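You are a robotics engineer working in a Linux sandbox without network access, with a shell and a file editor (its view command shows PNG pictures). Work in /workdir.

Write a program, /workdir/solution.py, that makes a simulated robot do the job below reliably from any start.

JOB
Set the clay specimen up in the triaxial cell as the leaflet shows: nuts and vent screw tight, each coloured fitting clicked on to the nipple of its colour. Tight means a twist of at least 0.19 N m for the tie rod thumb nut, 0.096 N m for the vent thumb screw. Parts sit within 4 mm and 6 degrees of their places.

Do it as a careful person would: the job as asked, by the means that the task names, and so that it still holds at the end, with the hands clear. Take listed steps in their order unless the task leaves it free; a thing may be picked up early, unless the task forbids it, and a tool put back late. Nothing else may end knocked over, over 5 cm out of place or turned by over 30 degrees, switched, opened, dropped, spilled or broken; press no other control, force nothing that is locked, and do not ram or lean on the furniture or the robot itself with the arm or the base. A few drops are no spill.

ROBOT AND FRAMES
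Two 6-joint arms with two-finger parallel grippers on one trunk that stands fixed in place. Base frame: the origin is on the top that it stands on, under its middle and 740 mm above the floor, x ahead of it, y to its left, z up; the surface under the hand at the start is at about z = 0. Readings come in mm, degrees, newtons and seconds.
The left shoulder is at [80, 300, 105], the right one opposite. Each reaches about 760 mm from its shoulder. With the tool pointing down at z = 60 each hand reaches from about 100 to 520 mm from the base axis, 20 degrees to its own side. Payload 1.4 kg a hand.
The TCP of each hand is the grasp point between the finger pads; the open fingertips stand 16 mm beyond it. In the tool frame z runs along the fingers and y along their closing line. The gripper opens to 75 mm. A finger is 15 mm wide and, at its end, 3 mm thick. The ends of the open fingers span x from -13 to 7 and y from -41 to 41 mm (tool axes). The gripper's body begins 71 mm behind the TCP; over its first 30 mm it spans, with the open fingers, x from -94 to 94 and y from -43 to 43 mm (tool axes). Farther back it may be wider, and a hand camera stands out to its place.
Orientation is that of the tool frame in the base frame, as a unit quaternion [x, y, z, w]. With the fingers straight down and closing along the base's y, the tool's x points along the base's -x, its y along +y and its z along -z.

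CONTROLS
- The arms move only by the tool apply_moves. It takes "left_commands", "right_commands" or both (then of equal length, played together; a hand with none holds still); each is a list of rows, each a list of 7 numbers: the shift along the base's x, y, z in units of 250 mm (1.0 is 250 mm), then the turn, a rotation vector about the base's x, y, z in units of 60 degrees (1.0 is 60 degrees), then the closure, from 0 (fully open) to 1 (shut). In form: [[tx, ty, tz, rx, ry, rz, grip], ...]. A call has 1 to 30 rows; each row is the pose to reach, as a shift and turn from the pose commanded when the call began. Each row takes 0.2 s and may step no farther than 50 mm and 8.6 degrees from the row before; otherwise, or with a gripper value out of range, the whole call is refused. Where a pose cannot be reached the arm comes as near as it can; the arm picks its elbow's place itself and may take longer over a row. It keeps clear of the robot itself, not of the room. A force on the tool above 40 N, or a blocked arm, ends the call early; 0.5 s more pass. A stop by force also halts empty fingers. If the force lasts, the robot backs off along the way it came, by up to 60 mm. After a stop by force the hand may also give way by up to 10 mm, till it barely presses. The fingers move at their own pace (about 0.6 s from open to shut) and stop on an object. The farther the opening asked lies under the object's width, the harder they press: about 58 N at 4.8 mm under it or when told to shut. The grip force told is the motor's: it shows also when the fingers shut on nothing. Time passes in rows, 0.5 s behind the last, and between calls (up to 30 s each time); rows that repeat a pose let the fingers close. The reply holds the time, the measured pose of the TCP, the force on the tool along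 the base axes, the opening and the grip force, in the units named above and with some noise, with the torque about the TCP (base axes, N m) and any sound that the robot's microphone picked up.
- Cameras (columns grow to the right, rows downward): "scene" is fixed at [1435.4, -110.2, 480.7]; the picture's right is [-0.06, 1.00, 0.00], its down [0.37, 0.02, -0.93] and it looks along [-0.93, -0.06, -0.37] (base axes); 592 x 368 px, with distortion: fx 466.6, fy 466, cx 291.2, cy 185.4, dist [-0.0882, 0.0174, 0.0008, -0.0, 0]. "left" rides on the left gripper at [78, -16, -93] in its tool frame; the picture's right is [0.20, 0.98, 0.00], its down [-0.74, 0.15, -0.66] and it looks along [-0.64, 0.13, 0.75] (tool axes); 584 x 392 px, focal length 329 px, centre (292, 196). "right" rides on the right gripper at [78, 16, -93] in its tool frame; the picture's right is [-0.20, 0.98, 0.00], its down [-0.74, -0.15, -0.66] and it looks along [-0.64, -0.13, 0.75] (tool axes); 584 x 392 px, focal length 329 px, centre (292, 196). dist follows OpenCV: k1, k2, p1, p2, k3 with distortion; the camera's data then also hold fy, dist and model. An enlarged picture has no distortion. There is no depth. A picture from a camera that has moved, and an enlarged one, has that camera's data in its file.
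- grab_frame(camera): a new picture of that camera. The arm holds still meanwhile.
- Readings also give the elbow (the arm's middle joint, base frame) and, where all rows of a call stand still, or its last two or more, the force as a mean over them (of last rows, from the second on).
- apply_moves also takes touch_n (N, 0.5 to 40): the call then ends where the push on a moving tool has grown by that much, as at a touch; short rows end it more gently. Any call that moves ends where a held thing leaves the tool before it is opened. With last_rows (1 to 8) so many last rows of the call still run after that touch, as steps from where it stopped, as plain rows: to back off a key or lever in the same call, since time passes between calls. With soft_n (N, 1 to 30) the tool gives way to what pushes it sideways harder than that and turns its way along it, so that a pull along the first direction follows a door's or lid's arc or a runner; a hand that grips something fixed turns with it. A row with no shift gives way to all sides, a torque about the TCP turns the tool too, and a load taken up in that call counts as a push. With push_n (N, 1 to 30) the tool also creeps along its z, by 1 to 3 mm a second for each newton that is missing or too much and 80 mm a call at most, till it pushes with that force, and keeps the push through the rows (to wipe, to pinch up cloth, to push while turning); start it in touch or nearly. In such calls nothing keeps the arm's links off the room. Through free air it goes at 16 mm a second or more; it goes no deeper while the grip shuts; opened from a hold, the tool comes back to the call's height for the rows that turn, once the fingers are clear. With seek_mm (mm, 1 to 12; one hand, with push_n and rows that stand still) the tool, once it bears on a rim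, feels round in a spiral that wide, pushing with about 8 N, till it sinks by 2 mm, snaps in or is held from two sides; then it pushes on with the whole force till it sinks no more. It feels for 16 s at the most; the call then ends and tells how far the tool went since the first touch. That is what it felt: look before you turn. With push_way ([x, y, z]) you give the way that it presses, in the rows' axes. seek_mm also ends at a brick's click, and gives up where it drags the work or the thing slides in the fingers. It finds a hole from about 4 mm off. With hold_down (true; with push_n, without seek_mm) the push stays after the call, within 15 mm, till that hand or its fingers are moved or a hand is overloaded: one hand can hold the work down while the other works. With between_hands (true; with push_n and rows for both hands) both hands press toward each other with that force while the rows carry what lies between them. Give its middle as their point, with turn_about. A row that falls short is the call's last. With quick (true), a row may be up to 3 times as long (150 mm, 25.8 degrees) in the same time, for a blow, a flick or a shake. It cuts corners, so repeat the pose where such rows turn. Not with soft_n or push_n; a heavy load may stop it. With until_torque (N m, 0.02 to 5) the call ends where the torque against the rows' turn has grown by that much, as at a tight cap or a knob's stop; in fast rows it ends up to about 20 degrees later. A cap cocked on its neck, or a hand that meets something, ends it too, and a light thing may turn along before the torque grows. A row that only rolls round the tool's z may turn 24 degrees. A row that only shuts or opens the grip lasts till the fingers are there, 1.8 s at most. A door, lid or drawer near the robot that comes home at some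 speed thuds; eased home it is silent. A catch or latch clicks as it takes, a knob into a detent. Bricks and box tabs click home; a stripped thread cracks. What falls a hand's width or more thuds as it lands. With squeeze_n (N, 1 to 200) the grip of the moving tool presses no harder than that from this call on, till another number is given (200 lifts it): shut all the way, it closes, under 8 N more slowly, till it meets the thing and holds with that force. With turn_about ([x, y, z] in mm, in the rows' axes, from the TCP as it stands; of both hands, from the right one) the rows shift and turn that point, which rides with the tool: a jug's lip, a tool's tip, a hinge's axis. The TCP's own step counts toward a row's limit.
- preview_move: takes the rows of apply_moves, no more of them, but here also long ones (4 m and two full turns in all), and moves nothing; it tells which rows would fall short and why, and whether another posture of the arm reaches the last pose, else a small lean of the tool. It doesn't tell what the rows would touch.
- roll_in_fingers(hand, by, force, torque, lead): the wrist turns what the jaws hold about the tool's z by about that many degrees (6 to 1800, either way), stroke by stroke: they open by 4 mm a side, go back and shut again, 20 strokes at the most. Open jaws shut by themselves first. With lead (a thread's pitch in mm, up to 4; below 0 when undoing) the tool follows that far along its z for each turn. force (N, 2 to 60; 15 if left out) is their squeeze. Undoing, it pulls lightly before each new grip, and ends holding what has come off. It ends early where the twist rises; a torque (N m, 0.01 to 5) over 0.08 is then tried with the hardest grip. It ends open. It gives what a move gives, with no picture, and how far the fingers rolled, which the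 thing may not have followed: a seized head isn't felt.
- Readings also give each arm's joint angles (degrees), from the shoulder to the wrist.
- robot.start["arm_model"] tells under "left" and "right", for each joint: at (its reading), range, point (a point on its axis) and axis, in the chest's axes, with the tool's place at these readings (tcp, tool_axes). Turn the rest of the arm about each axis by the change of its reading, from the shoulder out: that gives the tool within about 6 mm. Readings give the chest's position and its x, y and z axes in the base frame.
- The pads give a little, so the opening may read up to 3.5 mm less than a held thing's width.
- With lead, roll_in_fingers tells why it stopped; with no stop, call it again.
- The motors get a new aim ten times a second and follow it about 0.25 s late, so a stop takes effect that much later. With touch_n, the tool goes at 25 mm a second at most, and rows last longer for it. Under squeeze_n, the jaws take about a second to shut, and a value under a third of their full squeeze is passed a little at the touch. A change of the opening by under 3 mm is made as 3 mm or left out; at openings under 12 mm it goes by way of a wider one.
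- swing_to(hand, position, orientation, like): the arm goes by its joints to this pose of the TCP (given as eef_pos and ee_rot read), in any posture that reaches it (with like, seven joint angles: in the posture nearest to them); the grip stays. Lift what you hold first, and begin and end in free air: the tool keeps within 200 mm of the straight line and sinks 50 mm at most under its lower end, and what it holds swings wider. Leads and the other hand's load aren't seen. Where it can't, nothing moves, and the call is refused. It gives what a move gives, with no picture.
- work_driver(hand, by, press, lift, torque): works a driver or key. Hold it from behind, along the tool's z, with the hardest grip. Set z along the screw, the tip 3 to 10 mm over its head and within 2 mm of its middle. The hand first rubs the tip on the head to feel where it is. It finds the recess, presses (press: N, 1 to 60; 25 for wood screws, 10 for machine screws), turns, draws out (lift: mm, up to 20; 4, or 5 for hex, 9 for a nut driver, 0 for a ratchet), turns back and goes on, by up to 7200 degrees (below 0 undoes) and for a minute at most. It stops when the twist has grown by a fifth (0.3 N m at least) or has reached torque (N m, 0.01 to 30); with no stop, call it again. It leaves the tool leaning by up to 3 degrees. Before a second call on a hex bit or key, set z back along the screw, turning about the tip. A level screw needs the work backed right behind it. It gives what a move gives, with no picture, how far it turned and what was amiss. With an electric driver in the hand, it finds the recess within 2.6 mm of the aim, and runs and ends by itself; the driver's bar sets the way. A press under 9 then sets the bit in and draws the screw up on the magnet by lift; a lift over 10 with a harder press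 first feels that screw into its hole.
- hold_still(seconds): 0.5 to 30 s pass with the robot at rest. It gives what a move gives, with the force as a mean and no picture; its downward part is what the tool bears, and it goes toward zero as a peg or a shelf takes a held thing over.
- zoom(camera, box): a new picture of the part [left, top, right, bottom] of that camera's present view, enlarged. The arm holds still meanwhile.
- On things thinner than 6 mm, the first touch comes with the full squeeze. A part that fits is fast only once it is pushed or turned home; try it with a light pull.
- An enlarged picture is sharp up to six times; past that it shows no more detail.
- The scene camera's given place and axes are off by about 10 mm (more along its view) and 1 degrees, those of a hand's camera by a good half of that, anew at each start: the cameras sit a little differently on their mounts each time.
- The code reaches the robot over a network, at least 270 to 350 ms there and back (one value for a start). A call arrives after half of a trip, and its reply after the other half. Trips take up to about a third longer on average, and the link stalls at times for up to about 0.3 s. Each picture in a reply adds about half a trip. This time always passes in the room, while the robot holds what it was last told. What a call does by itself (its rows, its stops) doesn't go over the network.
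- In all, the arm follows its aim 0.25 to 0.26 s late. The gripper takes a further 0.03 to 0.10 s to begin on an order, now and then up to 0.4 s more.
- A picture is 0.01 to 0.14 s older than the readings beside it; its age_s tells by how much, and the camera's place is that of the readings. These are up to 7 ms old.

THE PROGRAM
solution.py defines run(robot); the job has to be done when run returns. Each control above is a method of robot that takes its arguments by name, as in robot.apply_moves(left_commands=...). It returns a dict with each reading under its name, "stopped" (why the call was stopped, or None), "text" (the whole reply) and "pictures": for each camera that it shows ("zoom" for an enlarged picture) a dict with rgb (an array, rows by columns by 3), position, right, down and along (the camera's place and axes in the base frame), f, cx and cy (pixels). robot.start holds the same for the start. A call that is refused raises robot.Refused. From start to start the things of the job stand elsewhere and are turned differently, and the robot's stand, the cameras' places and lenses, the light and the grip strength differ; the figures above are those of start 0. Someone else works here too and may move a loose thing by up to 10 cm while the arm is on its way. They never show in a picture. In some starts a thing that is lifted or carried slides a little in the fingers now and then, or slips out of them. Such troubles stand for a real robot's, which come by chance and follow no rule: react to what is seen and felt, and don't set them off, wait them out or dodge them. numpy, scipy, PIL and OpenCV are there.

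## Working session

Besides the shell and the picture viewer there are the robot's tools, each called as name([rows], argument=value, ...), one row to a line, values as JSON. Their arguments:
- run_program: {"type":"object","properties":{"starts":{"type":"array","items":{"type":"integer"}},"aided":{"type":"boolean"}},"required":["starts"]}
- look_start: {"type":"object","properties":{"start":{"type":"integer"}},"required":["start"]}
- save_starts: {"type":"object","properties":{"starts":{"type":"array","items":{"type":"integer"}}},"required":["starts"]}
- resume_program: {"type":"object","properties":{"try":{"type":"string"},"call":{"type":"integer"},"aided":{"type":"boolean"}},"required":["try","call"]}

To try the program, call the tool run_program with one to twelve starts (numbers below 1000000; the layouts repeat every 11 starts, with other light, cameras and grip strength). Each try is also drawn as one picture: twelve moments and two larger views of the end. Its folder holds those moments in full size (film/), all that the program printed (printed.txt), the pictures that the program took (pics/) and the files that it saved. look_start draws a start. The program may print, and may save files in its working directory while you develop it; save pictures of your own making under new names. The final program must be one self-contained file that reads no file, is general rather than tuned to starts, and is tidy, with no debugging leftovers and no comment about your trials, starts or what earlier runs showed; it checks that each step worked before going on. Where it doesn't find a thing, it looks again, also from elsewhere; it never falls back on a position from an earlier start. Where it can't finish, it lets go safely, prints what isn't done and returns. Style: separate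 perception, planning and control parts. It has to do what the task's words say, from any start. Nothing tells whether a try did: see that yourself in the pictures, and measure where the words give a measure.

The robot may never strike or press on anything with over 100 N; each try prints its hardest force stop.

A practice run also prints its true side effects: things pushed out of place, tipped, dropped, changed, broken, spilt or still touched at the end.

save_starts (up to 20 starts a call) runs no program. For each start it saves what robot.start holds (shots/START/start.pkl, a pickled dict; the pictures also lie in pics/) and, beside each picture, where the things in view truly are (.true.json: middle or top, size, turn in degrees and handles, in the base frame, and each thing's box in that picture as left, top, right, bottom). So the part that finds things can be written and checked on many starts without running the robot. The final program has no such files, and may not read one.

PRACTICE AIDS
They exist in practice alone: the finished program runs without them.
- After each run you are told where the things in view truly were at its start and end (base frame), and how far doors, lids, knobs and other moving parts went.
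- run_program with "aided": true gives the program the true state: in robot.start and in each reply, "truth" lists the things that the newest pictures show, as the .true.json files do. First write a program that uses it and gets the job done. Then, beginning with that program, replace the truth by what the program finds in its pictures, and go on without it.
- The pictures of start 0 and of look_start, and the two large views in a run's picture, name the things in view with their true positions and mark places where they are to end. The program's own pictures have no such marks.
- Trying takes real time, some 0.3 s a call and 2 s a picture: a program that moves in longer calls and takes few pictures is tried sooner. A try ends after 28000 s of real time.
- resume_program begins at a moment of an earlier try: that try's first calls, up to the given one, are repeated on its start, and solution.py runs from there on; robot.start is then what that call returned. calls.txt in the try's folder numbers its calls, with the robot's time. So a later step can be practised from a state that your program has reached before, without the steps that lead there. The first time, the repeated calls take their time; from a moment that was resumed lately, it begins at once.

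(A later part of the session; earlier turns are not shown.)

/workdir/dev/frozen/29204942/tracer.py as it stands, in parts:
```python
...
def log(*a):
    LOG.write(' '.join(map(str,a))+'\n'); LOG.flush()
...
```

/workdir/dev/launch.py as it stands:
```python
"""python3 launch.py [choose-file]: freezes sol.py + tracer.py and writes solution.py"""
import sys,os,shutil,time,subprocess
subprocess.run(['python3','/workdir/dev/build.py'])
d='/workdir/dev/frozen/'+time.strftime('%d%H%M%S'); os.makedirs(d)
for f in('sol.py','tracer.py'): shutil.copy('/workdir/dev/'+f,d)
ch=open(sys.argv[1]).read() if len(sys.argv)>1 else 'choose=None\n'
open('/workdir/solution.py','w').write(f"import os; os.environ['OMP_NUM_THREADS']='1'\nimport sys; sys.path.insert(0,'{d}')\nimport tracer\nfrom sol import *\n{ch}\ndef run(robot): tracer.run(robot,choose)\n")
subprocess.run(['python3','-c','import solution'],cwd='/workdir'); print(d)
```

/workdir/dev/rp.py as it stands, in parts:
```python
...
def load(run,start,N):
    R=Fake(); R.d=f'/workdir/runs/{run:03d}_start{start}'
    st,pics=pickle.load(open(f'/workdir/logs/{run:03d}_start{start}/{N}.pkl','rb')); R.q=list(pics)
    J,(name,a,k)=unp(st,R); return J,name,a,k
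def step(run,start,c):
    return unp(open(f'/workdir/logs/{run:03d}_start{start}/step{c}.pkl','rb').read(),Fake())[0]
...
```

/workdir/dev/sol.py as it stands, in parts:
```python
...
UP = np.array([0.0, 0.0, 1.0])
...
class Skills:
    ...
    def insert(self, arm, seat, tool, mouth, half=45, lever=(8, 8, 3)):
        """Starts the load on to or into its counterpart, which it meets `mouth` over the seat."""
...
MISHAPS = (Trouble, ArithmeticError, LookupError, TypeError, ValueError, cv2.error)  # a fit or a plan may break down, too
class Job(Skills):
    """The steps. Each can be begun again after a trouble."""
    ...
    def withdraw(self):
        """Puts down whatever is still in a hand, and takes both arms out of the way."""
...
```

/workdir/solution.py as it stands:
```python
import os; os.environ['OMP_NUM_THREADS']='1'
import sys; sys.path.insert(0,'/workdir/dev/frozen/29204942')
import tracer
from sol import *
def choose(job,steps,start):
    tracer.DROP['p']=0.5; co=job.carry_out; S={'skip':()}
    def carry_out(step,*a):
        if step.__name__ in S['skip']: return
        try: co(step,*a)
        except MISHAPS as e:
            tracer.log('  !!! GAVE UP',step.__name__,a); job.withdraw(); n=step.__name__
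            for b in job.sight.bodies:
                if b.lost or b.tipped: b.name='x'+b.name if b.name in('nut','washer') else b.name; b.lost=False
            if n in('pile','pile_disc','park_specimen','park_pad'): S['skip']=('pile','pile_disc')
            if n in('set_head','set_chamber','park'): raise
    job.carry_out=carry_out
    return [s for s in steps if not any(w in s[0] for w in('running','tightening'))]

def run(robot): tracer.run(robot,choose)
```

run_program(starts=[1001,1002,1003,1004,1005,1006,1007,1008])

```text
start 1001: the program ran to its end; ended at 0 s after 0 calls; force stops 0; side effects: none; picture: runs/071_start1001/film.png
truly, at the start (base frame, mm): triaxial cell base middle [466.0, -96.0, 99.0], turned 136.0 degrees; porous disc middle [789.0, -250.0, 20.0], turned 145.0 degrees; porous disc middle [732.0, -209.0, 20.0], turned 145.0 degrees; triaxial specimen middle [587.0, -209.0, 38.0], turned 117.0 degrees; loading pad middle [675.0, -169.0, 24.0], turned 145.0 degrees; cell chamber middle [508.0, -280.0, 71.0], turned 135.0 degrees; cell head middle [676.0, -386.0, 18.0], turned 129.0 degrees; loading ram middle [81.0, 65.0, 53.0], turned 146.0 degrees; tie rod thumb nut middle [232.0, -38.0, 16.0], turned 146.0 degrees; tie rod thumb nut middle [182.0, -4.0, 16.0], turned 146.0 degrees; tie rod thumb nut middle [133.0, 30.0, 16.0], turned 146.0 degrees; vent thumb screw middle [121.0, 123.0, 35.0], turned 146.0 degrees; cell line coupler middle [354.0, 198.0, 17.0], turned 131.0 degrees; back line coupler middle [445.0, 121.0, 17.0], turned 154.0 degrees; pore pressure sensor middle [304.0, 159.0, 25.0], turned 124.0 degrees; leaflet middle [481.0, -502.0, 133.0], turned 136.0 degrees
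truly, at the end (base frame, mm): triaxial cell base middle [466.0, -96.0, 99.0], turned 136.0 degrees; porous disc middle [789.0, -250.0, 20.0], turned 145.0 degrees; porous disc middle [732.0, -209.0, 20.0], turned 145.0 degrees; triaxial specimen middle [587.0, -209.0, 38.0], turned 117.0 degrees; loading pad middle [675.0, -169.0, 24.0], turned 145.0 degrees; cell chamber middle [508.0, -280.0, 71.0], turned 135.0 degrees; cell head middle [676.0, -386.0, 18.0], turned 129.0 degrees; loading ram middle [81.0, 65.0, 53.0], turned 146.0 degrees; tie rod thumb nut middle [232.0, -38.0, 16.0], turned 146.0 degrees; tie rod thumb nut middle [182.0, -4.0, 16.0], turned 146.0 degrees; tie rod thumb nut middle [133.0, 30.0, 16.0], turned 146.0 degrees; vent thumb screw middle [121.0, 123.0, 35.0], turned 146.0 degrees; cell line coupler middle [354.0, 198.0, 17.0], turned 131.0 degrees; back line coupler middle [445.0, 121.0, 17.0], turned 154.0 degrees; pore pressure sensor middle [304.0, 159.0, 25.0], turned 124.0 degrees; leaflet middle [481.0, -502.0, 133.0], turned 136.0 degrees
crash

start 1002: the program ran to its end; ended at 0 s after 0 calls; force stops 0; side effects: none; picture: runs/071_start1002/film.png
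truly, at the start (base frame, mm): triaxial cell base middle [415.0, -95.0, 99.0], turned 145.0 degrees; porous disc middle [787.0, -209.0, 20.0], turned 143.0 degrees; porous disc middle [731.0, -167.0, 20.0], turned 143.0 degrees; triaxial specimen middle [572.0, -151.0, 38.0], turned 125.0 degrees; loading pad middle [674.0, -125.0, 24.0], turned 143.0 degrees; cell chamber middle [501.0, -281.0, 71.0], turned 145.0 degrees; cell head middle [666.0, -387.0, 18.0], turned 167.0 degrees; tie rod washer middle [304.0, 45.0, 19.0], turned 153.0 degrees; tie rod washer middle [251.0, 73.0, 19.0], turned 153.0 degrees; tie rod washer middle [197.0, 100.0, 19.0], turned 153.0 degrees; loading ram middle [110.0, 66.0, 53.0], turned 153.0 degrees; tie rod thumb nut middle [272.0, -17.0, 16.0], turned 153.0 degrees; tie rod thumb nut middle [219.0, 10.0, 16.0], turned 153.0 degrees; tie rod thumb nut middle [165.0, 38.0, 16.0], turned 153.0 degrees; vent thumb screw middle [142.0, 128.0, 35.0], turned 153.0 degrees; cell line coupler middle [318.0, 226.0, 17.0], turned 124.0 degrees
truly, at the end (base frame, mm): triaxial cell base middle [415.0, -95.0, 99.0], turned 145.0 degrees; porous disc middle [787.0, -209.0, 20.0], turned 143.0 degrees; porous disc middle [731.0, -167.0, 20.0], turned 143.0 degrees; triaxial specimen middle [572.0, -151.0, 38.0], turned 125.0 degrees; loading pad middle [674.0, -125.0, 24.0], turned 143.0 degrees; cell chamber middle [501.0, -281.0, 71.0], turned 145.0 degrees; cell head middle [666.0, -387.0, 18.0], turned 167.0 degrees; tie rod washer middle [304.0, 45.0, 19.0], turned 153.0 degrees; tie rod washer middle [251.0, 73.0, 19.0], turned 153.0 degrees; tie rod washer middle [197.0, 100.0, 19.0], turned 153.0 degrees; loading ram middle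 [110.0, 66.0, 53.0], turned 153.0 degrees; tie rod thumb nut middle [272.0, -17.0, 16.0], turned 153.0 degrees; tie rod thumb nut middle [219.0, 10.0, 16.0], turned 153.0 degrees; tie rod thumb nut middle [165.0, 38.0, 16.0], turned 153.0 degrees; vent thumb screw middle [142.0, 128.0, 35.0], turned 153.0 degrees; cell line coupler middle [318.0, 226.0, 17.0], turned 124.0 degrees
crash

start 1003: the program ran to its end; ended at 0 s after 0 calls; force stops 0; side effects: none; picture: runs/071_start1003/film.png
truly, at the start (base frame, mm): triaxial cell base middle [426.0, -92.0, 99.0], turned 124.0 degrees; porous disc middle [779.0, -273.0, 20.0], turned 120.0 degrees; porous disc middle [744.0, -212.0, 20.0], turned 120.0 degrees; triaxial specimen middle [645.0, -62.0, 38.0], turned 151.0 degrees; loading pad middle [708.0, -152.0, 24.0], turned 120.0 degrees; cell chamber middle [547.0, -238.0, 71.0], turned 146.0 degrees; cell head middle [644.0, -351.0, 18.0], turned 137.0 degrees; loading ram middle [128.0, 158.0, 53.0], turned 122.0 degrees; tie rod thumb nut middle [225.0, 4.0, 16.0], turned 122.0 degrees; tie rod thumb nut middle [193.0, 54.0, 16.0], turned 122.0 degrees; tie rod thumb nut middle [161.0, 105.0, 16.0], turned 122.0 degrees; vent thumb screw middle [187.0, 195.0, 35.0], turned 122.0 degrees; cell line coupler middle [343.0, 177.0, 17.0], turned 109.0 degrees; back line coupler middle [444.0, 130.0, 17.0], turned 118.0 degrees; pore pressure sensor middle [444.0, 197.0, 25.0], turned 135.0 degrees; leaflet middle [446.0, -515.0, 133.0], turned 129.0 degrees
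truly, at the end (base frame, mm): triaxial cell base middle [426.0, -92.0, 99.0], turned 124.0 degrees; porous disc middle [779.0, -273.0, 20.0], turned 120.0 degrees; porous disc middle [744.0, -212.0, 20.0], turned 120.0 degrees; triaxial specimen middle [645.0, -62.0, 38.0], turned 151.0 degrees; loading pad middle [708.0, -152.0, 24.0], turned 120.0 degrees; cell chamber middle [547.0, -238.0, 71.0], turned 146.0 degrees; cell head middle [644.0, -351.0, 18.0], turned 137.0 degrees; loading ram middle [128.0, 158.0, 53.0], turned 122.0 degrees; tie rod thumb nut middle [225.0, 4.0, 16.0], turned 122.0 degrees; tie rod thumb nut middle [193.0, 54.0, 16.0], turned 122.0 degrees; tie rod thumb nut middle [161.0, 105.0, 16.0], turned 122.0 degrees; vent thumb screw middle [187.0, 195.0, 35.0], turned 122.0 degrees; cell line coupler middle [343.0, 177.0, 17.0], turned 109.0 degrees; back line coupler middle [444.0, 130.0, 17.0], turned 118.0 degrees; pore pressure sensor middle [444.0, 197.0, 25.0], turned 135.0 degrees; leaflet middle [446.0, -515.0, 133.0], turned 129.0 degrees
crash

start 1004: the program ran to its end; ended at 0 s after 0 calls; force stops 0; side effects: none; picture: runs/071_start1004/film.png
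truly, at the start (base frame, mm): triaxial cell base middle [413.0, -122.0, 99.0], turned 147.0 degrees; porous disc middle [773.0, -315.0, 20.0], turned 117.0 degrees; porous disc middle [741.0, -253.0, 20.0], turned 117.0 degrees; triaxial specimen middle [631.0, -25.0, 38.0], turned 157.0 degrees; loading pad middle [710.0, -190.0, 24.0], turned 117.0 degrees; cell chamber middle [556.0, -274.0, 71.0], turned 143.0 degrees; cell head middle [644.0, -413.0, 18.0], turned 136.0 degrees; loading ram middle [117.0, 111.0, 53.0], turned 145.0 degrees; tie rod thumb nut middle [265.0, 5.0, 16.0], turned 145.0 degrees; tie rod thumb nut middle [216.0, 40.0, 16.0], turned 145.0 degrees; tie rod thumb nut middle [167.0, 75.0, 16.0], turned 145.0 degrees; vent thumb screw middle [158.0, 168.0, 35.0], turned 145.0 degrees; cell line coupler middle [350.0, 212.0, 17.0], turned 169.0 degrees; back line coupler middle [455.0, 73.0, 17.0], turned 161.0 degrees; pore pressure sensor middle [423.0, 163.0, 25.0], turned 158.0 degrees; leaflet middle [402.0, -530.0, 133.0], turned 142.0 degrees
truly, at the end (base frame, mm): triaxial cell base middle [413.0, -122.0, 99.0], turned 147.0 degrees; porous disc middle [773.0, -315.0, 20.0], turned 117.0 degrees; porous disc middle [741.0, -253.0, 20.0], turned 117.0 degrees; triaxial specimen middle [631.0, -25.0, 38.0], turned 157.0 degrees; loading pad middle [710.0, -190.0, 24.0], turned 117.0 degrees; cell chamber middle [556.0, -274.0, 71.0], turned 143.0 degrees; cell head middle [644.0, -413.0, 18.0], turned 136.0 degrees; loading ram middle [117.0, 111.0, 53.0], turned 145.0 degrees; tie rod thumb nut middle [265.0, 5.0, 16.0], turned 145.0 degrees; tie rod thumb nut middle [216.0, 40.0, 16.0], turned 145.0 degrees; tie rod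 thumb nut middle [167.0, 75.0, 16.0], turned 145.0 degrees; vent thumb screw middle [158.0, 168.0, 35.0], turned 145.0 degrees; cell line coupler middle [350.0, 212.0, 17.0], turned 169.0 degrees; back line coupler middle [455.0, 73.0, 17.0], turned 161.0 degrees; pore pressure sensor middle [423.0, 163.0, 25.0], turned 158.0 degrees; leaflet middle [402.0, -530.0, 133.0], turned 142.0 degrees
crash

start 1005: the program ran to its end; ended at 0 s after 0 calls; force stops 0; side effects: none; picture: runs/071_start1005/film.png
truly, at the start (base frame, mm): triaxial cell base middle [431.0, -95.0, 99.0], turned 152.0 degrees; porous disc middle [746.0, -243.0, 20.0], turned 140.0 degrees; porous disc middle [692.0, -198.0, 20.0], turned 140.0 degrees; triaxial specimen middle [602.0, -16.0, 38.0], turned 128.0 degrees; loading pad middle [639.0, -153.0, 24.0], turned 140.0 degrees; cell chamber middle [578.0, -234.0, 71.0], turned 144.0 degrees; cell head middle [640.0, -374.0, 18.0], turned 136.0 degrees; loading ram middle [101.0, 49.0, 53.0], turned 162.0 degrees; tie rod thumb nut middle [274.0, -7.0, 16.0], turned 162.0 degrees; tie rod thumb nut middle [217.0, 11.0, 16.0], turned 162.0 degrees; tie rod thumb nut middle [160.0, 30.0, 16.0], turned 162.0 degrees; vent thumb screw middle [123.0, 116.0, 35.0], turned 162.0 degrees; cell line coupler middle [336.0, 165.0, 17.0], turned 133.0 degrees; back line coupler middle [461.0, 92.0, 17.0], turned 145.0 degrees; pore pressure sensor middle [421.0, 190.0, 25.0], turned 106.0 degrees; leaflet middle [425.0, -496.0, 133.0], turned 127.0 degrees
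truly, at the end (base frame, mm): triaxial cell base middle [431.0, -95.0, 99.0], turned 152.0 degrees; porous disc middle [746.0, -243.0, 20.0], turned 140.0 degrees; porous disc middle [692.0, -198.0, 20.0], turned 140.0 degrees; triaxial specimen middle [602.0, -16.0, 38.0], turned 128.0 degrees; loading pad middle [639.0, -153.0, 24.0], turned 140.0 degrees; cell chamber middle [578.0, -234.0, 71.0], turned 144.0 degrees; cell head middle [640.0, -374.0, 18.0], turned 136.0 degrees; loading ram middle [101.0, 49.0, 53.0], turned 162.0 degrees; tie rod thumb nut middle [274.0, -7.0, 16.0], turned 162.0 degrees; tie rod thumb nut middle [217.0, 11.0, 16.0], turned 162.0 degrees; tie rod thumb nut middle [160.0, 30.0, 16.0], turned 162.0 degrees; vent thumb screw middle [123.0, 116.0, 35.0], turned 162.0 degrees; cell line coupler middle [336.0, 165.0, 17.0], turned 133.0 degrees; back line coupler middle [461.0, 92.0, 17.0], turned 145.0 degrees; pore pressure sensor middle [421.0, 190.0, 25.0], turned 106.0 degrees; leaflet middle [425.0, -496.0, 133.0], turned 127.0 degrees
crash

start 1006: the program ran to its end; ended at 0 s after 0 calls; force stops 0; side effects: none; picture: runs/071_start1006/film.png
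truly, at the start (base frame, mm): triaxial cell base middle [421.0, -128.0, 99.0], turned 131.0 degrees; porous disc middle [762.0, -256.0, 20.0], turned 133.0 degrees; porous disc middle [714.0, -205.0, 20.0], turned 133.0 degrees; triaxial specimen middle [589.0, 15.0, 38.0], turned 127.0 degrees; loading pad middle [667.0, -154.0, 24.0], turned 133.0 degrees; cell chamber middle [569.0, -240.0, 71.0], turned 134.0 degrees; cell head middle [663.0, -366.0, 18.0], turned 135.0 degrees; tie rod washer middle [317.0, 29.0, 19.0], turned 144.0 degrees; tie rod washer middle [268.0, 65.0, 19.0], turned 144.0 degrees; loading ram middle [128.0, 81.0, 53.0], turned 144.0 degrees; tie rod thumb nut middle [275.0, -27.0, 16.0], turned 144.0 degrees; tie rod thumb nut middle [227.0, 8.0, 16.0], turned 144.0 degrees; tie rod thumb nut middle [178.0, 44.0, 16.0], turned 144.0 degrees; vent thumb screw middle [170.0, 137.0, 35.0], turned 144.0 degrees; cell line coupler middle [444.0, 171.0, 17.0], turned 120.0 degrees; back line coupler middle [428.0, 120.0, 17.0], turned 149.0 degrees
truly, at the end (base frame, mm): triaxial cell base middle [421.0, -128.0, 99.0], turned 131.0 degrees; porous disc middle [762.0, -256.0, 20.0], turned 133.0 degrees; porous disc middle [714.0, -205.0, 20.0], turned 133.0 degrees; triaxial specimen middle [589.0, 15.0, 38.0], turned 127.0 degrees; loading pad middle [667.0, -154.0, 24.0], turned 133.0 degrees; cell chamber middle [569.0, -240.0, 71.0], turned 134.0 degrees; cell head middle [663.0, -366.0, 18.0], turned 135.0 degrees; tie rod washer middle [317.0, 29.0, 19.0], turned 144.0 degrees; tie rod washer middle [268.0, 65.0, 19.0], turned 144.0 degrees; loading ram middle [128.0, 81.0, 53.0], turned 144.0 degrees; tie rod thumb nut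 middle [275.0, -27.0, 16.0], turned 144.0 degrees; tie rod thumb nut middle [227.0, 8.0, 16.0], turned 144.0 degrees; tie rod thumb nut middle [178.0, 44.0, 16.0], turned 144.0 degrees; vent thumb screw middle [170.0, 137.0, 35.0], turned 144.0 degrees; cell line coupler middle [444.0, 171.0, 17.0], turned 120.0 degrees; back line coupler middle [428.0, 120.0, 17.0], turned 149.0 degrees
crash

start 1007: the program ran to its end; ended at 0 s after 0 calls; force stops 0; side effects: none; picture: runs/071_start1007/film.png
truly, at the start (base frame, mm): triaxial cell base middle [417.0, -126.0, 99.0], turned 128.0 degrees; porous disc middle [762.0, -222.0, 20.0], turned 134.0 degrees; porous disc middle [713.0, -172.0, 20.0], turned 134.0 degrees; triaxial specimen middle [569.0, -25.0, 38.0], turned 160.0 degrees; loading pad middle [664.0, -122.0, 24.0], turned 134.0 degrees; cell chamber middle [468.0, -301.0, 71.0], turned 129.0 degrees; cell head middle [667.0, -357.0, 18.0], turned 128.0 degrees; tie rod washer middle [275.0, -2.0, 19.0], turned 143.0 degrees; tie rod washer middle [227.0, 34.0, 19.0], turned 143.0 degrees; loading ram middle [87.0, 52.0, 53.0], turned 143.0 degrees; tie rod thumb nut middle [233.0, -58.0, 16.0], turned 143.0 degrees; tie rod thumb nut middle [185.0, -22.0, 16.0], turned 143.0 degrees; tie rod thumb nut middle [137.0, 14.0, 16.0], turned 143.0 degrees; vent thumb screw middle [129.0, 108.0, 35.0], turned 143.0 degrees; cell line coupler middle [273.0, 183.0, 17.0], turned 134.0 degrees; back line coupler middle [400.0, 112.0, 17.0], turned 136.0 degrees
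truly, at the end (base frame, mm): triaxial cell base middle [417.0, -126.0, 99.0], turned 128.0 degrees; porous disc middle [762.0, -222.0, 20.0], turned 134.0 degrees; porous disc middle [713.0, -172.0, 20.0], turned 134.0 degrees; triaxial specimen middle [569.0, -25.0, 38.0], turned 160.0 degrees; loading pad middle [664.0, -122.0, 24.0], turned 134.0 degrees; cell chamber middle [468.0, -301.0, 71.0], turned 129.0 degrees; cell head middle [667.0, -357.0, 18.0], turned 128.0 degrees; tie rod washer middle [275.0, -2.0, 19.0], turned 143.0 degrees; tie rod washer middle [227.0, 34.0, 19.0], turned 143.0 degrees; loading ram middle [87.0, 52.0, 53.0], turned 143.0 degrees; tie rod thumb nut middle [233.0, -58.0, 16.0], turned 143.0 degrees; tie rod thumb nut middle [185.0, -22.0, 16.0], turned 143.0 degrees; tie rod thumb nut middle [137.0, 14.0, 16.0], turned 143.0 degrees; vent thumb screw middle [129.0, 108.0, 35.0], turned 143.0 degrees; cell line coupler middle [273.0, 183.0, 17.0], turned 134.0 degrees; back line coupler middle [400.0, 112.0, 17.0], turned 136.0 degrees
crash

start 1008: the program ran to its end; ended at 0 s after 0 calls; force stops 0; side effects: none; picture: runs/071_start1008/film.png
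truly, at the start (base frame, mm): triaxial cell base middle [396.0, -94.0, 99.0], turned 130.0 degrees; porous disc middle [800.0, -287.0, 20.0], turned 144.0 degrees; porous disc middle [743.0, -246.0, 20.0], turned 144.0 degrees; triaxial specimen middle [616.0, -8.0, 38.0], turned 105.0 degrees; loading pad middle [687.0, -205.0, 24.0], turned 144.0 degrees; cell chamber middle [530.0, -196.0, 71.0], turned 130.0 degrees; cell head middle [659.0, -379.0, 18.0], turned 158.0 degrees; tie rod washer middle [303.0, 90.0, 19.0], turned 143.0 degrees; tie rod washer middle [255.0, 127.0, 19.0], turned 143.0 degrees; tie rod washer middle [207.0, 163.0, 19.0], turned 143.0 degrees; loading ram middle [116.0, 144.0, 53.0], turned 143.0 degrees; tie rod thumb nut middle [261.0, 35.0, 16.0], turned 143.0 degrees; tie rod thumb nut middle [213.0, 71.0, 16.0], turned 143.0 degrees; tie rod thumb nut middle [165.0, 107.0, 16.0], turned 143.0 degrees; vent thumb screw middle [158.0, 200.0, 35.0], turned 143.0 degrees; cell line coupler middle [378.0, 212.0, 17.0], turned 168.0 degrees
truly, at the end (base frame, mm): triaxial cell base middle [396.0, -94.0, 99.0], turned 130.0 degrees; porous disc middle [800.0, -287.0, 20.0], turned 144.0 degrees; porous disc middle [743.0, -246.0, 20.0], turned 144.0 degrees; triaxial specimen middle [616.0, -8.0, 38.0], turned 105.0 degrees; loading pad middle [687.0, -205.0, 24.0], turned 144.0 degrees; cell chamber middle [530.0, -196.0, 71.0], turned 130.0 degrees; cell head middle [659.0, -379.0, 18.0], turned 158.0 degrees; tie rod washer middle [303.0, 90.0, 19.0], turned 143.0 degrees; tie rod washer middle [255.0, 127.0, 19.0], turned 143.0 degrees; tie rod washer middle [207.0, 163.0, 19.0], turned 143.0 degrees; loading ram middle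 [116.0, 144.0, 53.0], turned 143.0 degrees; tie rod thumb nut middle [261.0, 35.0, 16.0], turned 143.0 degrees; tie rod thumb nut middle [213.0, 71.0, 16.0], turned 143.0 degrees; tie rod thumb nut middle [165.0, 107.0, 16.0], turned 143.0 degrees; vent thumb screw middle [158.0, 200.0, 35.0], turned 143.0 degrees; cell line coupler middle [378.0, 212.0, 17.0], turned 168.0 degrees
crash
```

```bash
cd /workdir; tail -3 logs/071_start1001/log.txt | cut -c1-200; cat > dev/ch4.py <<'E'
co=Job.carry_out; S={'skip':()}
def carry_out(job,step,*a):
    if step.__name__ in S['skip']: return
    try: co(job,step,*a)
    except MISHAPS as e:
        tracer.log('  !!! GAVE UP',step.__name__,a); job.withdraw(); n=step.__name__
        for b in job.sight.bodies:
            if b.lost or b.tipped: b.lost=False
        if n in('pile','pile_disc','park_specimen','park_pad'): S['skip']=('pile','pile_disc')
        if n in('set_head','set_chamber','park'): raise
Job.carry_out=carry_out
def choose(job,steps,start):
    tracer.DROP['p']=0.5
    return [s for s in steps if not any(w in s[0] for w in('running','tightening'))]
E
ls shots | head -3; cat > dev/smoke.py <<'E'
import os,sys,pickle,glob
os.makedirs('/tmp/000_start1',exist_ok=True); os.chdir('/tmp/000_start1'); sys.path.insert(0,'/workdir')
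import solution
class R:
    class Refused(Exception): pass
    start=pickle.load(open(sorted(glob.glob('/workdir/shots/*/start.pkl'))[0],'rb'))
    def zoom(s,**k): print('smoke ok'); os._exit(0)
solution.run(R()); print('SMOKE FAILED')
E
sed -i "s/subprocess.run(\['python3','-c','import solution'\],cwd='\/workdir')/subprocess.run(['python3','\/workdir\/dev\/smoke.py'])/" dev/launch.py; python3 dev/launch.py dev/ch4.py
```

```text
AttributeError: Can't get local object 'choose.<locals>.carry_out'

## end t0 c0 real0 cpu0
0
1
10
/workdir/dev/frozen/29205044
```

```bash
cd /workdir; sed -i "s/print('smoke ok')/print('smoke ok',flush=True)/" dev/smoke.py; python3 dev/smoke.py; cat logs/000_start1/log.txt
```

```text
smoke ok
## find_parts() try0 t0 c0 real0
```

run_program(starts=[1001,1002,1003,1004,1005,1006,1007,1008])

```text
start 1001: the program ran to its end; ended at 3950 s after 2907 calls; force stops 0; side effects: none; picture: runs/072_start1001/film.png
truly, at the start (base frame, mm): triaxial cell base middle [466.0, -96.0, 99.0], turned 136.0 degrees; porous disc middle [789.0, -250.0, 20.0], turned 145.0 degrees; porous disc middle [732.0, -209.0, 20.0], turned 145.0 degrees; triaxial specimen middle [587.0, -209.0, 38.0], turned 117.0 degrees; loading pad middle [675.0, -169.0, 24.0], turned 145.0 degrees; cell chamber middle [508.0, -280.0, 71.0], turned 135.0 degrees; cell head middle [676.0, -386.0, 18.0], turned 129.0 degrees; loading ram middle [81.0, 65.0, 53.0], turned 146.0 degrees; tie rod thumb nut middle [232.0, -38.0, 16.0], turned 146.0 degrees; tie rod thumb nut middle [182.0, -4.0, 16.0], turned 146.0 degrees; tie rod thumb nut middle [133.0, 30.0, 16.0], turned 146.0 degrees; vent thumb screw middle [121.0, 123.0, 35.0], turned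 146.0 degrees; cell line coupler middle [354.0, 198.0, 17.0], turned 131.0 degrees; back line coupler middle [445.0, 121.0, 17.0], turned 154.0 degrees; pore pressure sensor middle [304.0, 159.0, 25.0], turned 124.0 degrees; leaflet middle [481.0, -502.0, 133.0], turned 136.0 degrees
truly, at the end (base frame, mm): triaxial cell base middle [466.0, -96.0, 99.0], turned 136.0 degrees; porous disc middle [789.0, -250.0, 20.0], turned 145.0 degrees; porous disc middle [732.0, -209.0, 20.0], turned 145.0 degrees; triaxial specimen middle [263.0, 149.0, 38.0], turned 169.0 degrees; loading pad middle [625.0, -186.0, 13.0], turned 141.0 degrees; cell chamber middle [214.0, 10.0, 52.0], turned 60.0 degrees; cell head middle [676.0, -386.0, 18.0], turned 129.0 degrees; loading ram middle [79.0, 66.0, 53.0], turned 146.0 degrees; tie rod thumb nut middle [164.0, -86.0, 8.0], turned 92.0 degrees; tie rod thumb nut middle [66.0, -22.0, 8.0], turned -46.0 degrees; tie rod thumb nut middle [129.0, 32.0, 16.0], turned 146.0 degrees; vent thumb screw middle [118.0, 123.0, 35.0], turned 146.0 degrees; cell line coupler middle [555.0, -78.0, 44.0], turned 136.0 degrees; back line coupler middle [518.0, -42.0, 45.0], turned -61.0 degrees; pore pressure sensor middle [480.0, -6.0, 52.0], turned 118.0 degrees; leaflet middle [481.0, -502.0, 133.0], turned 136.0 degrees
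Stopped: the chamber is not to be seen anywhere. Not done: the chamber, the head, washer 1, washer 2, washer 3, starting nut 1, starting nut 2, starting nut 3, starting the vent screw, the ram

start 1002: the program ran to its end; ended at 3749 s after 2902 calls; force stops 0; side effects: tx pad on the floor; picture: runs/072_start1002/film.png
truly, at the start (base frame, mm): triaxial cell base middle [415.0, -95.0, 99.0], turned 145.0 degrees; porous disc middle [787.0, -209.0, 20.0], turned 143.0 degrees; porous disc middle [731.0, -167.0, 20.0], turned 143.0 degrees; triaxial specimen middle [572.0, -151.0, 38.0], turned 125.0 degrees; loading pad middle [674.0, -125.0, 24.0], turned 143.0 degrees; cell chamber middle [501.0, -281.0, 71.0], turned 145.0 degrees; cell head middle [666.0, -387.0, 18.0], turned 167.0 degrees; tie rod washer middle [304.0, 45.0, 19.0], turned 153.0 degrees; tie rod washer middle [251.0, 73.0, 19.0], turned 153.0 degrees; tie rod washer middle [197.0, 100.0, 19.0], turned 153.0 degrees; loading ram middle [110.0, 66.0, 53.0], turned 153.0 degrees; tie rod thumb nut middle [272.0, -17.0, 16.0], turned 153.0 degrees; tie rod thumb nut middle [219.0, 10.0, 16.0], turned 153.0 degrees; tie rod thumb nut middle [165.0, 38.0, 16.0], turned 153.0 degrees; vent thumb screw middle [142.0, 128.0, 35.0], turned 153.0 degrees; cell line coupler middle [318.0, 226.0, 17.0], turned 124.0 degrees
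truly, at the end (base frame, mm): triaxial cell base middle [415.0, -95.0, 99.0], turned 145.0 degrees; porous disc middle [787.0, -209.0, 20.0], turned 143.0 degrees; porous disc middle [731.0, -166.0, 20.0], turned 143.0 degrees; triaxial specimen middle [213.0, 203.0, 38.0], turned 158.0 degrees; cell chamber middle [398.0, -117.0, 93.0], turned 167.0 degrees; cell head middle [399.0, -117.0, 182.0], turned 145.0 degrees; tie rod washer middle [365.0, -164.0, 179.0], turned 117.0 degrees; loading ram middle [112.0, 70.0, 53.0], turned 111.0 degrees; tie rod thumb nut middle [456.0, -123.0, 195.0], turned 51.0 degrees; tie rod thumb nut middle [365.0, -164.0, 195.0], turned 67.0 degrees; tie rod thumb nut middle [374.0, -64.0, 195.0], turned 28.0 degrees; vent thumb screw middle [418.0, -90.0, 198.0], turned 51.0 degrees; cell line coupler middle [500.0, -64.0, 44.0], turned -140.0 degrees; back line coupler middle [458.0, -34.0, 44.0], turned 140.0 degrees; pore pressure sensor middle [415.0, -4.0, 52.0], turned 154.0 degrees; leaflet middle [441.0, -508.0, 133.0], turned 126.0 degrees

start 1003: the program ran to its end; ended at 1933 s after 1518 calls; force stops 0; side effects: none; picture: runs/072_start1003/film.png
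truly, at the start (base frame, mm): triaxial cell base middle [426.0, -92.0, 99.0], turned 124.0 degrees; porous disc middle [779.0, -273.0, 20.0], turned 120.0 degrees; porous disc middle [744.0, -212.0, 20.0], turned 120.0 degrees; triaxial specimen middle [645.0, -62.0, 38.0], turned 151.0 degrees; loading pad middle [708.0, -152.0, 24.0], turned 120.0 degrees; cell chamber middle [547.0, -238.0, 71.0], turned 146.0 degrees; cell head middle [644.0, -351.0, 18.0], turned 137.0 degrees; loading ram middle [128.0, 158.0, 53.0], turned 122.0 degrees; tie rod thumb nut middle [225.0, 4.0, 16.0], turned 122.0 degrees; tie rod thumb nut middle [193.0, 54.0, 16.0], turned 122.0 degrees; tie rod thumb nut middle [161.0, 105.0, 16.0], turned 122.0 degrees; vent thumb screw middle [187.0, 195.0, 35.0], turned 122.0 degrees; cell line coupler middle [343.0, 177.0, 17.0], turned 109.0 degrees; back line coupler middle [444.0, 130.0, 17.0], turned 118.0 degrees; pore pressure sensor middle [444.0, 197.0, 25.0], turned 135.0 degrees; leaflet middle [446.0, -515.0, 133.0], turned 129.0 degrees
truly, at the end (base frame, mm): triaxial cell base middle [426.0, -92.0, 99.0], turned 124.0 degrees; porous disc middle [404.0, -108.0, 126.0], turned 99.0 degrees; porous disc middle [404.0, -108.0, 42.0], turned 57.0 degrees; triaxial specimen middle [403.0, -107.0, 84.0], turned 81.0 degrees; loading pad middle [404.0, -107.0, 138.0], turned 57.0 degrees; cell chamber middle [336.0, 161.0, 45.0], turned -164.0 degrees; cell head middle [644.0, -351.0, 18.0], turned 137.0 degrees; loading ram middle [128.0, 158.0, 53.0], turned 122.0 degrees; tie rod thumb nut middle [161.0, 105.0, 16.0], turned 122.0 degrees; vent thumb screw middle [187.0, 195.0, 35.0], turned 122.0 degrees; cell line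 coupler middle [517.0, -94.0, 44.0], turned 89.0 degrees; back line coupler middle [488.0, -51.0, 44.0], turned 94.0 degrees; pore pressure sensor middle [459.0, -8.0, 52.0], turned 116.0 degrees; leaflet middle [446.0, -515.0, 133.0], turned 129.0 degrees; fittings rack middle [207.0, 99.0, 19.0], turned 122.0 degrees
Stopped: the chamber is not to be seen anywhere. Not done: the chamber, the head, washer 1, washer 2, washer 3, starting nut 1, starting nut 2, starting nut 3, starting the vent screw, the ram

start 1004: the program ran to its end; ended at 2130 s after 1598 calls; force stops 0; side effects: none; picture: runs/072_start1004/film.png
truly, at the start (base frame, mm): triaxial cell base middle [413.0, -122.0, 99.0], turned 147.0 degrees; porous disc middle [773.0, -315.0, 20.0], turned 117.0 degrees; porous disc middle [741.0, -253.0, 20.0], turned 117.0 degrees; triaxial specimen middle [631.0, -25.0, 38.0], turned 157.0 degrees; loading pad middle [710.0, -190.0, 24.0], turned 117.0 degrees; cell chamber middle [556.0, -274.0, 71.0], turned 143.0 degrees; cell head middle [644.0, -413.0, 18.0], turned 136.0 degrees; loading ram middle [117.0, 111.0, 53.0], turned 145.0 degrees; tie rod thumb nut middle [265.0, 5.0, 16.0], turned 145.0 degrees; tie rod thumb nut middle [216.0, 40.0, 16.0], turned 145.0 degrees; tie rod thumb nut middle [167.0, 75.0, 16.0], turned 145.0 degrees; vent thumb screw middle [158.0, 168.0, 35.0], turned 145.0 degrees; cell line coupler middle [350.0, 212.0, 17.0], turned 169.0 degrees; back line coupler middle [455.0, 73.0, 17.0], turned 161.0 degrees; pore pressure sensor middle [423.0, 163.0, 25.0], turned 158.0 degrees; leaflet middle [402.0, -530.0, 133.0], turned 142.0 degrees
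truly, at the end (base frame, mm): triaxial cell base middle [413.0, -122.0, 99.0], turned 147.0 degrees; porous disc middle [398.0, -145.0, 126.0], turned 99.0 degrees; porous disc middle [399.0, -145.0, 42.0], turned 96.0 degrees; triaxial specimen middle [398.0, -145.0, 84.0], turned 104.0 degrees; loading pad middle [399.0, -145.0, 138.0], turned 95.0 degrees; cell chamber middle [508.0, 118.0, 45.0], turned 160.0 degrees; cell head middle [644.0, -413.0, 18.0], turned 136.0 degrees; loading ram middle [117.0, 111.0, 53.0], turned 145.0 degrees; tie rod thumb nut middle [265.0, 5.0, 16.0], turned 145.0 degrees; tie rod thumb nut middle [167.0, 75.0, 16.0], turned 145.0 degrees; vent thumb screw middle [158.0, 168.0, 35.0], turned 145.0 degrees; cell line coupler middle [498.0, -88.0, 44.0], turned 150.0 degrees; back line coupler middle [454.0, -60.0, 44.0], turned 148.0 degrees; pore pressure sensor middle [411.0, -31.0, 52.0], turned 99.0 degrees; leaflet middle [402.0, -530.0, 133.0], turned 142.0 degrees; fittings rack middle [212.0, 86.0, 19.0], turned 145.0 degrees
Stopped: the chamber is not to be seen anywhere. Not done: the chamber, the head, washer 1, washer 2, washer 3, starting nut 1, starting nut 2, starting nut 3, starting the vent screw, the ram

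start 1005: the program ran to its end; ended at 2592 s after 1906 calls; force stops 0; side effects: none; picture: runs/072_start1005/film.png
truly, at the start (base frame, mm): triaxial cell base middle [431.0, -95.0, 99.0], turned 152.0 degrees; porous disc middle [746.0, -243.0, 20.0], turned 140.0 degrees; porous disc middle [692.0, -198.0, 20.0], turned 140.0 degrees; triaxial specimen middle [602.0, -16.0, 38.0], turned 128.0 degrees; loading pad middle [639.0, -153.0, 24.0], turned 140.0 degrees; cell chamber middle [578.0, -234.0, 71.0], turned 144.0 degrees; cell head middle [640.0, -374.0, 18.0], turned 136.0 degrees; loading ram middle [101.0, 49.0, 53.0], turned 162.0 degrees; tie rod thumb nut middle [274.0, -7.0, 16.0], turned 162.0 degrees; tie rod thumb nut middle [217.0, 11.0, 16.0], turned 162.0 degrees; tie rod thumb nut middle [160.0, 30.0, 16.0], turned 162.0 degrees; vent thumb screw middle [123.0, 116.0, 35.0], turned 162.0 degrees; cell line coupler middle [336.0, 165.0, 17.0], turned 133.0 degrees; back line coupler middle [461.0, 92.0, 17.0], turned 145.0 degrees; pore pressure sensor middle [421.0, 190.0, 25.0], turned 106.0 degrees; leaflet middle [425.0, -496.0, 133.0], turned 127.0 degrees
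truly, at the end (base frame, mm): triaxial cell base middle [431.0, -95.0, 99.0], turned 152.0 degrees; porous disc middle [421.0, -119.0, 126.0], turned 114.0 degrees; porous disc middle [419.0, -120.0, 42.0], turned 105.0 degrees; triaxial specimen middle [419.0, -120.0, 84.0], turned 63.0 degrees; loading pad middle [421.0, -121.0, 138.0], turned 129.0 degrees; cell chamber middle [418.0, -120.0, 93.0], turned 159.0 degrees; cell head middle [419.0, -119.0, 182.0], turned 152.0 degrees; tie rod washer middle [391.0, -170.0, 179.0], turned -149.0 degrees; tie rod washer middle [476.0, -117.0, 179.0], turned 120.0 degrees; tie rod washer middle [388.0, -70.0, 179.0], turned -164.0 degrees; loading ram middle [419.0, -120.0, 191.0], turned 102.0 degrees; tie rod thumb nut middle [390.0, -171.0, 195.0], turned 71.0 degrees; tie rod thumb nut middle [476.0, -118.0, 195.0], turned 79.0 degrees; tie rod thumb nut middle [387.0, -70.0, 195.0], turned 26.0 degrees; vent thumb screw middle [215.0, -106.0, 8.0], turned 47.0 degrees; cell line coupler middle [512.0, -54.0, 44.0], turned 116.0 degrees

start 1006: the program ran to its end; ended at 1666 s after 1194 calls; force stops 0; side effects: none; picture: runs/072_start1006/film.png
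truly, at the start (base frame, mm): triaxial cell base middle [421.0, -128.0, 99.0], turned 131.0 degrees; porous disc middle [762.0, -256.0, 20.0], turned 133.0 degrees; porous disc middle [714.0, -205.0, 20.0], turned 133.0 degrees; triaxial specimen middle [589.0, 15.0, 38.0], turned 127.0 degrees; loading pad middle [667.0, -154.0, 24.0], turned 133.0 degrees; cell chamber middle [569.0, -240.0, 71.0], turned 134.0 degrees; cell head middle [663.0, -366.0, 18.0], turned 135.0 degrees; tie rod washer middle [317.0, 29.0, 19.0], turned 144.0 degrees; tie rod washer middle [268.0, 65.0, 19.0], turned 144.0 degrees; loading ram middle [128.0, 81.0, 53.0], turned 144.0 degrees; tie rod thumb nut middle [275.0, -27.0, 16.0], turned 144.0 degrees; tie rod thumb nut middle [227.0, 8.0, 16.0], turned 144.0 degrees; tie rod thumb nut middle [178.0, 44.0, 16.0], turned 144.0 degrees; vent thumb screw middle [170.0, 137.0, 35.0], turned 144.0 degrees; cell line coupler middle [444.0, 171.0, 17.0], turned 120.0 degrees; back line coupler middle [428.0, 120.0, 17.0], turned 149.0 degrees
truly, at the end (base frame, mm): triaxial cell base middle [421.0, -128.0, 99.0], turned 131.0 degrees; porous disc middle [782.0, -238.0, 20.0], turned 133.0 degrees; porous disc middle [727.0, -189.0, 20.0], turned 136.0 degrees; triaxial specimen middle [589.0, 15.0, 38.0], turned 127.0 degrees; loading pad middle [672.0, -146.0, 24.0], turned 139.0 degrees; cell chamber middle [666.0, -244.0, 45.0], turned 54.0 degrees; cell head middle [663.0, -367.0, 18.0], turned 135.0 degrees; tie rod washer middle [317.0, 29.0, 19.0], turned 144.0 degrees; tie rod washer middle [268.0, 65.0, 19.0], turned 144.0 degrees; loading ram middle [128.0, 81.0, 53.0], turned 144.0 degrees; tie rod thumb nut middle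 [275.0, -27.0, 16.0], turned 144.0 degrees; tie rod thumb nut middle [227.0, 8.0, 16.0], turned 144.0 degrees; tie rod thumb nut middle [178.0, 44.0, 16.0], turned 144.0 degrees; vent thumb screw middle [170.0, 137.0, 35.0], turned 144.0 degrees; cell line coupler middle [511.0, -119.0, 44.0], turned 90.0 degrees; back line coupler middle [477.0, -79.0, 44.0], turned -5.0 degrees
Stopped: the chamber is not to be seen anywhere. Not done: setting the chamber aside, setting the specimen aside, setting the loading pad aside, the lower disc, the specimen, the upper disc, the loading pad, putting the disc rest back, the chamber, the head, washer 1, washer 2, washer 3, starting nut 1, starting nut 2, starting nut 3, starting the vent screw, the ram

start 1007: the program ran to its end; ended at 2214 s after 1606 calls; force stops 0; side effects: none; picture: runs/072_start1007/film.png
truly, at the start (base frame, mm): triaxial cell base middle [417.0, -126.0, 99.0], turned 128.0 degrees; porous disc middle [762.0, -222.0, 20.0], turned 134.0 degrees; porous disc middle [713.0, -172.0, 20.0], turned 134.0 degrees; triaxial specimen middle [569.0, -25.0, 38.0], turned 160.0 degrees; loading pad middle [664.0, -122.0, 24.0], turned 134.0 degrees; cell chamber middle [468.0, -301.0, 71.0], turned 129.0 degrees; cell head middle [667.0, -357.0, 18.0], turned 128.0 degrees; tie rod washer middle [275.0, -2.0, 19.0], turned 143.0 degrees; tie rod washer middle [227.0, 34.0, 19.0], turned 143.0 degrees; loading ram middle [87.0, 52.0, 53.0], turned 143.0 degrees; tie rod thumb nut middle [233.0, -58.0, 16.0], turned 143.0 degrees; tie rod thumb nut middle [185.0, -22.0, 16.0], turned 143.0 degrees; tie rod thumb nut middle [137.0, 14.0, 16.0], turned 143.0 degrees; vent thumb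 screw middle [129.0, 108.0, 35.0], turned 143.0 degrees; cell line coupler middle [273.0, 183.0, 17.0], turned 134.0 degrees; back line coupler middle [400.0, 112.0, 17.0], turned 136.0 degrees
truly, at the end (base frame, mm): triaxial cell base middle [417.0, -126.0, 99.0], turned 128.0 degrees; porous disc middle [396.0, -145.0, 126.0], turned 111.0 degrees; porous disc middle [396.0, -144.0, 42.0], turned 80.0 degrees; triaxial specimen middle [397.0, -143.0, 84.0], turned 137.0 degrees; loading pad middle [396.0, -144.0, 138.0], turned 11.0 degrees; cell chamber middle [396.0, -143.0, 93.0], turned 138.0 degrees; cell head middle [396.0, -143.0, 182.0], turned 128.0 degrees; tie rod washer middle [350.0, -179.0, 179.0], turned 113.0 degrees; tie rod washer middle [450.0, -165.0, 179.0], turned 100.0 degrees; tie rod washer middle [388.0, -85.0, 179.0], turned 98.0 degrees; loading ram middle [396.0, -143.0, 191.0], turned 77.0 degrees; tie rod thumb nut middle [350.0, -178.0, 195.0], turned 150.0 degrees; tie rod thumb nut middle [449.0, -165.0, 195.0], turned 38.0 degrees; tie rod thumb nut middle [388.0, -85.0, 195.0], turned 25.0 degrees; vent thumb screw middle [422.0, -123.0, 197.0], turned -13.0 degrees; cell line coupler middle [508.0, -121.0, 44.0], turned 88.0 degrees

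start 1008: the program ran to its end; ended at 3337 s after 2585 calls; force stops 0; side effects: none; picture: runs/072_start1008/film.png
truly, at the start (base frame, mm): triaxial cell base middle [396.0, -94.0, 99.0], turned 130.0 degrees; porous disc middle [800.0, -287.0, 20.0], turned 144.0 degrees; porous disc middle [743.0, -246.0, 20.0], turned 144.0 degrees; triaxial specimen middle [616.0, -8.0, 38.0], turned 105.0 degrees; loading pad middle [687.0, -205.0, 24.0], turned 144.0 degrees; cell chamber middle [530.0, -196.0, 71.0], turned 130.0 degrees; cell head middle [659.0, -379.0, 18.0], turned 158.0 degrees; tie rod washer middle [303.0, 90.0, 19.0], turned 143.0 degrees; tie rod washer middle [255.0, 127.0, 19.0], turned 143.0 degrees; tie rod washer middle [207.0, 163.0, 19.0], turned 143.0 degrees; loading ram middle [116.0, 144.0, 53.0], turned 143.0 degrees; tie rod thumb nut middle [261.0, 35.0, 16.0], turned 143.0 degrees; tie rod thumb nut middle [213.0, 71.0, 16.0], turned 143.0 degrees; tie rod thumb nut middle [165.0, 107.0, 16.0], turned 143.0 degrees; vent thumb screw middle [158.0, 200.0, 35.0], turned 143.0 degrees; cell line coupler middle [378.0, 212.0, 17.0], turned 168.0 degrees
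truly, at the end (base frame, mm): triaxial cell base middle [396.0, -94.0, 99.0], turned 130.0 degrees; porous disc middle [377.0, -111.0, 126.0], turned -174.0 degrees; porous disc middle [376.0, -112.0, 42.0], turned 76.0 degrees; triaxial specimen middle [376.0, -112.0, 84.0], turned 79.0 degrees; loading pad middle [376.0, -113.0, 138.0], turned 146.0 degrees; cell chamber middle [375.0, -112.0, 93.0], turned 112.0 degrees; cell head middle [375.0, -112.0, 182.0], turned 130.0 degrees; tie rod washer middle [338.0, 124.0, 10.0], turned -72.0 degrees; tie rod washer middle [331.0, -149.0, 179.0], turned 97.0 degrees; tie rod washer middle [365.0, -55.0, 179.0], turned 65.0 degrees; loading ram middle [374.0, -112.0, 191.0], turned -94.0 degrees; tie rod thumb nut middle [430.0, -132.0, 195.0], turned 69.0 degrees; tie rod thumb nut middle [331.0, -149.0, 195.0], turned 78.0 degrees; tie rod thumb nut middle [365.0, -55.0, 195.0], turned 26.0 degrees; vent thumb screw middle [207.0, 162.0, 16.0], turned -167.0 degrees; cell line coupler middle [487.0, -87.0, 44.0], turned -20.0 degrees
```

```bash
cd /workdir; cat > dev/dr.py <<'E'
"""summary of drops in a stress run"""
import sys,re,glob
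for f in sorted(glob.glob(f'/workdir/logs/{sys.argv[1]}_start*/log.txt')):
    print('==',f.split('/')[-2]); cur=None; out=[]
    for l in open(f):
        if l.startswith('## '):
            if 'try0' in l or '## end' in l:
                if len(out)>0: print('  ',cur,' '.join(out)[:330])
                cur=l[3:].split(' try')[0][:22]; out=[]
        elif 'DROPPED' in l: out.append('DROP'+re.sub(r'\.\d*','',re.sub(' +',' ',l.split('from')[1].strip())))
        elif 'GAVE UP' in l: out.append('**GAVEUP**')
        elif '!!!' in l and 'slipped out' not in l: out.append('!'+' '.join(l.split()[2:-1] if '>' in l.split()[-1] else l.split()[2:8])[:30])
        elif 'HANDY' in l: out.append('H')
        elif 'PUT BACK' in l: out.append('B')
        elif 'thud' in l: out.append('thud')
        elif 'left the tool' in l: out.append('SLIP')
E
python3 dev/dr.py 072 | awk '{o="";p="";for(i=1;i<=NF;i++){o=o" "$i};print o}' | cut -c1-230
```

```text
 == 072_start1001
 connect('blue',) DROP[539 34 18] H
 park('chamber',) DROP[ 476 -297 63]
 park_specimen() DROP[ 503 -269 33]
 park_pad() DROP[ 580 -226 33] !pad could not be gripped !pad is not to be seen anywhere H !pad could not be gripped H H H !pad could not be gripped H H H !pad could not be gripped **GAVEUP**
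 set_chamber() thud !chamber is not to be seen anyw !chamber is not to be seen anyw !chamber is not to be seen anyw !chamber is not to be seen anyw !chamber is not to be seen anyw **GAVEUP**
 == 072_start1002
 connect('red',) DROP[384 112 27] H
 connect('yellow',) DROP[395 66 21]
 park('chamber',) DROP[ 486 -256 57]
 park_specimen() thud DROP[650 -53 51] H H H !is no free way for the right a B
 park_pad() !is no free way for the left ar !is no free way for the left ar !is no free way for the left ar !is no free way for the left ar !is no free way for the left ar !is no free way for the left ar **GAVEUP**
 set_head() DROP[ 662 -300 57]
 set_washer(0,) DROP[296 -24 147] H H H !washer could not be gripped
 set_washer(1,) DROP[310 27 59] !washer could not be gripped !washer could not be gripped !washer could not be gripped !washer could not be gripped !washer could not be gripped **GAVEUP**
 set_washer(2,) H H !washer could not be gripped H H !washer could not be gripped !washer could not be gripped !washer could not be gripped !washer could not be gripped H !washer could not be gripped **GAVEUP**
 start_nut(1,) DROP[341 18 45]
 start_nut(2,) DROP[196 13 29]
 set_ram() DROP[151 29 57] H H H H !ram could not be gripped H H H H !ram could not be gripped H H H H !ram could not be gripped H H H H !ram could not be gripped H H H H !ram could not be gripped **GAVEUP**
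 == 072_start1003
 connect('red',) DROP[429 69 29 ]
 connect('blue',) DROP[486 72 22]
 pile_disc(38.0,) DROP[ 528 -229 35]
 pile('pad', 130.0) DROP[324 -70 141]
 set_chamber() DROP[379 48 77] !chamber is not to be seen anyw !chamber is not to be seen anyw !chamber is not to be seen anyw !chamber is not to be seen anyw !chamber is not to be seen anyw **GAVEUP**
 == 072_start1004
 connect('red',) DROP[372 164 22] !red has slid far in the finger B
 connect('blue',) DROP[457 23 20 ]
 connect('yellow',) DROP[427 69 17]
 park_pad() DROP[ 567 -208 33]
 pile('specimen', 46.0) DROP[658 -94 52]
 set_chamber() DROP[443 54 156] !chamber is not to be seen anyw !chamber is not to be seen anyw !chamber is not to be seen anyw !chamber is not to be seen anyw !chamber is not to be seen anyw **GAVEUP**
 == 072_start1005
 connect('red',) DROP[472 29 46]
 connect('blue',) DROP[462 -33 57]
 pile_disc(38.0,) DROP[ 543 -287 31]
 pile_disc(122.0,) DROP[ 598 -248 33]
 set_chamber() DROP[355 101 70]
 set_head() DROP[ 568 -303 79]
 set_washer(0,) DROP[292 -61 42 ]
 set_washer(2,) DROP[286 -3 60]
 start_vent() DROP[216 46 36] !pose was out of reach start_ve H B !pose was out of reach H H H !vent screw could not be grippe H H H H !vent screw could not be grippe H H H H !vent screw could not be grippe **GAVEUP**
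 == 072_start1006
 connect('red',) DROP[459 161 29]
 connect('blue',) DROP[477 3 47]
 connect('yellow',) DROP[416 -11 56]
 park('chamber',) DROP[ 539 -129 113] !chamber is not to be seen anyw !chamber is not to be seen anyw !chamber is not to be seen anyw !chamber is not to be seen anyw !chamber is not to be seen anyw **GAVEUP**
 == 072_start1007
 connect('red',) DROP[337 69 19]
 connect('yellow',) DROP[416 11 18]
 pile_disc(38.0,) DROP[ 550 -253 35]
 pile('specimen', 46.0) DROP[521 -46 69]
 pile_disc(122.0,) DROP[ 666 -239 45]
 pile('pad', 130.0) DROP[ 315 -110 140]
 start_nut(0,) DROP[ 266 -118 102]
 start_nut(1,) DROP[323 -17 35]
 set_ram() !ram is not on its seat H H H H !ram could not be gripped H H H H !ram could not be gripped H H H H !ram could not be gripped H H H H !ram could not be gripped H H H H !ram could not be gripped **GAVEUP**
 == 072_start1008
 connect('red',) DROP[377 111 20] H
 connect('blue',) DROP[476 -9 48]
 pile_disc(38.0,) DROP[ 488 -261 31]
 pile('specimen', 46.0) DROP[601 36 41]
 pile_disc(122.0,) DROP[ 521 -259 33]
 pile('pad', 130.0) DROP[293 -83 99]
 set_chamber() DROP[389 145 55 ]
 set_head() DROP[ 557 -275 56]
 set_washer(1,) DROP[320 41 64] !washer could not be gripped !washer could not be gripped H H !washer could not be gripped DROP[278 115 40] !washer could not be gripped **GAVEUP**
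 set_washer(2,) !washer could not be gripped
 start_vent() DROP[240 129 32] H H H !vent screw could not be grippe H H H H !vent screw could not be grippe H H H H !vent screw could not be grippe H H H H !vent screw could not be grippe H H H H !vent screw could not be grippe *
 set_ram() DROP[199 86 60] H H H !ram could not be gripped H H H
```

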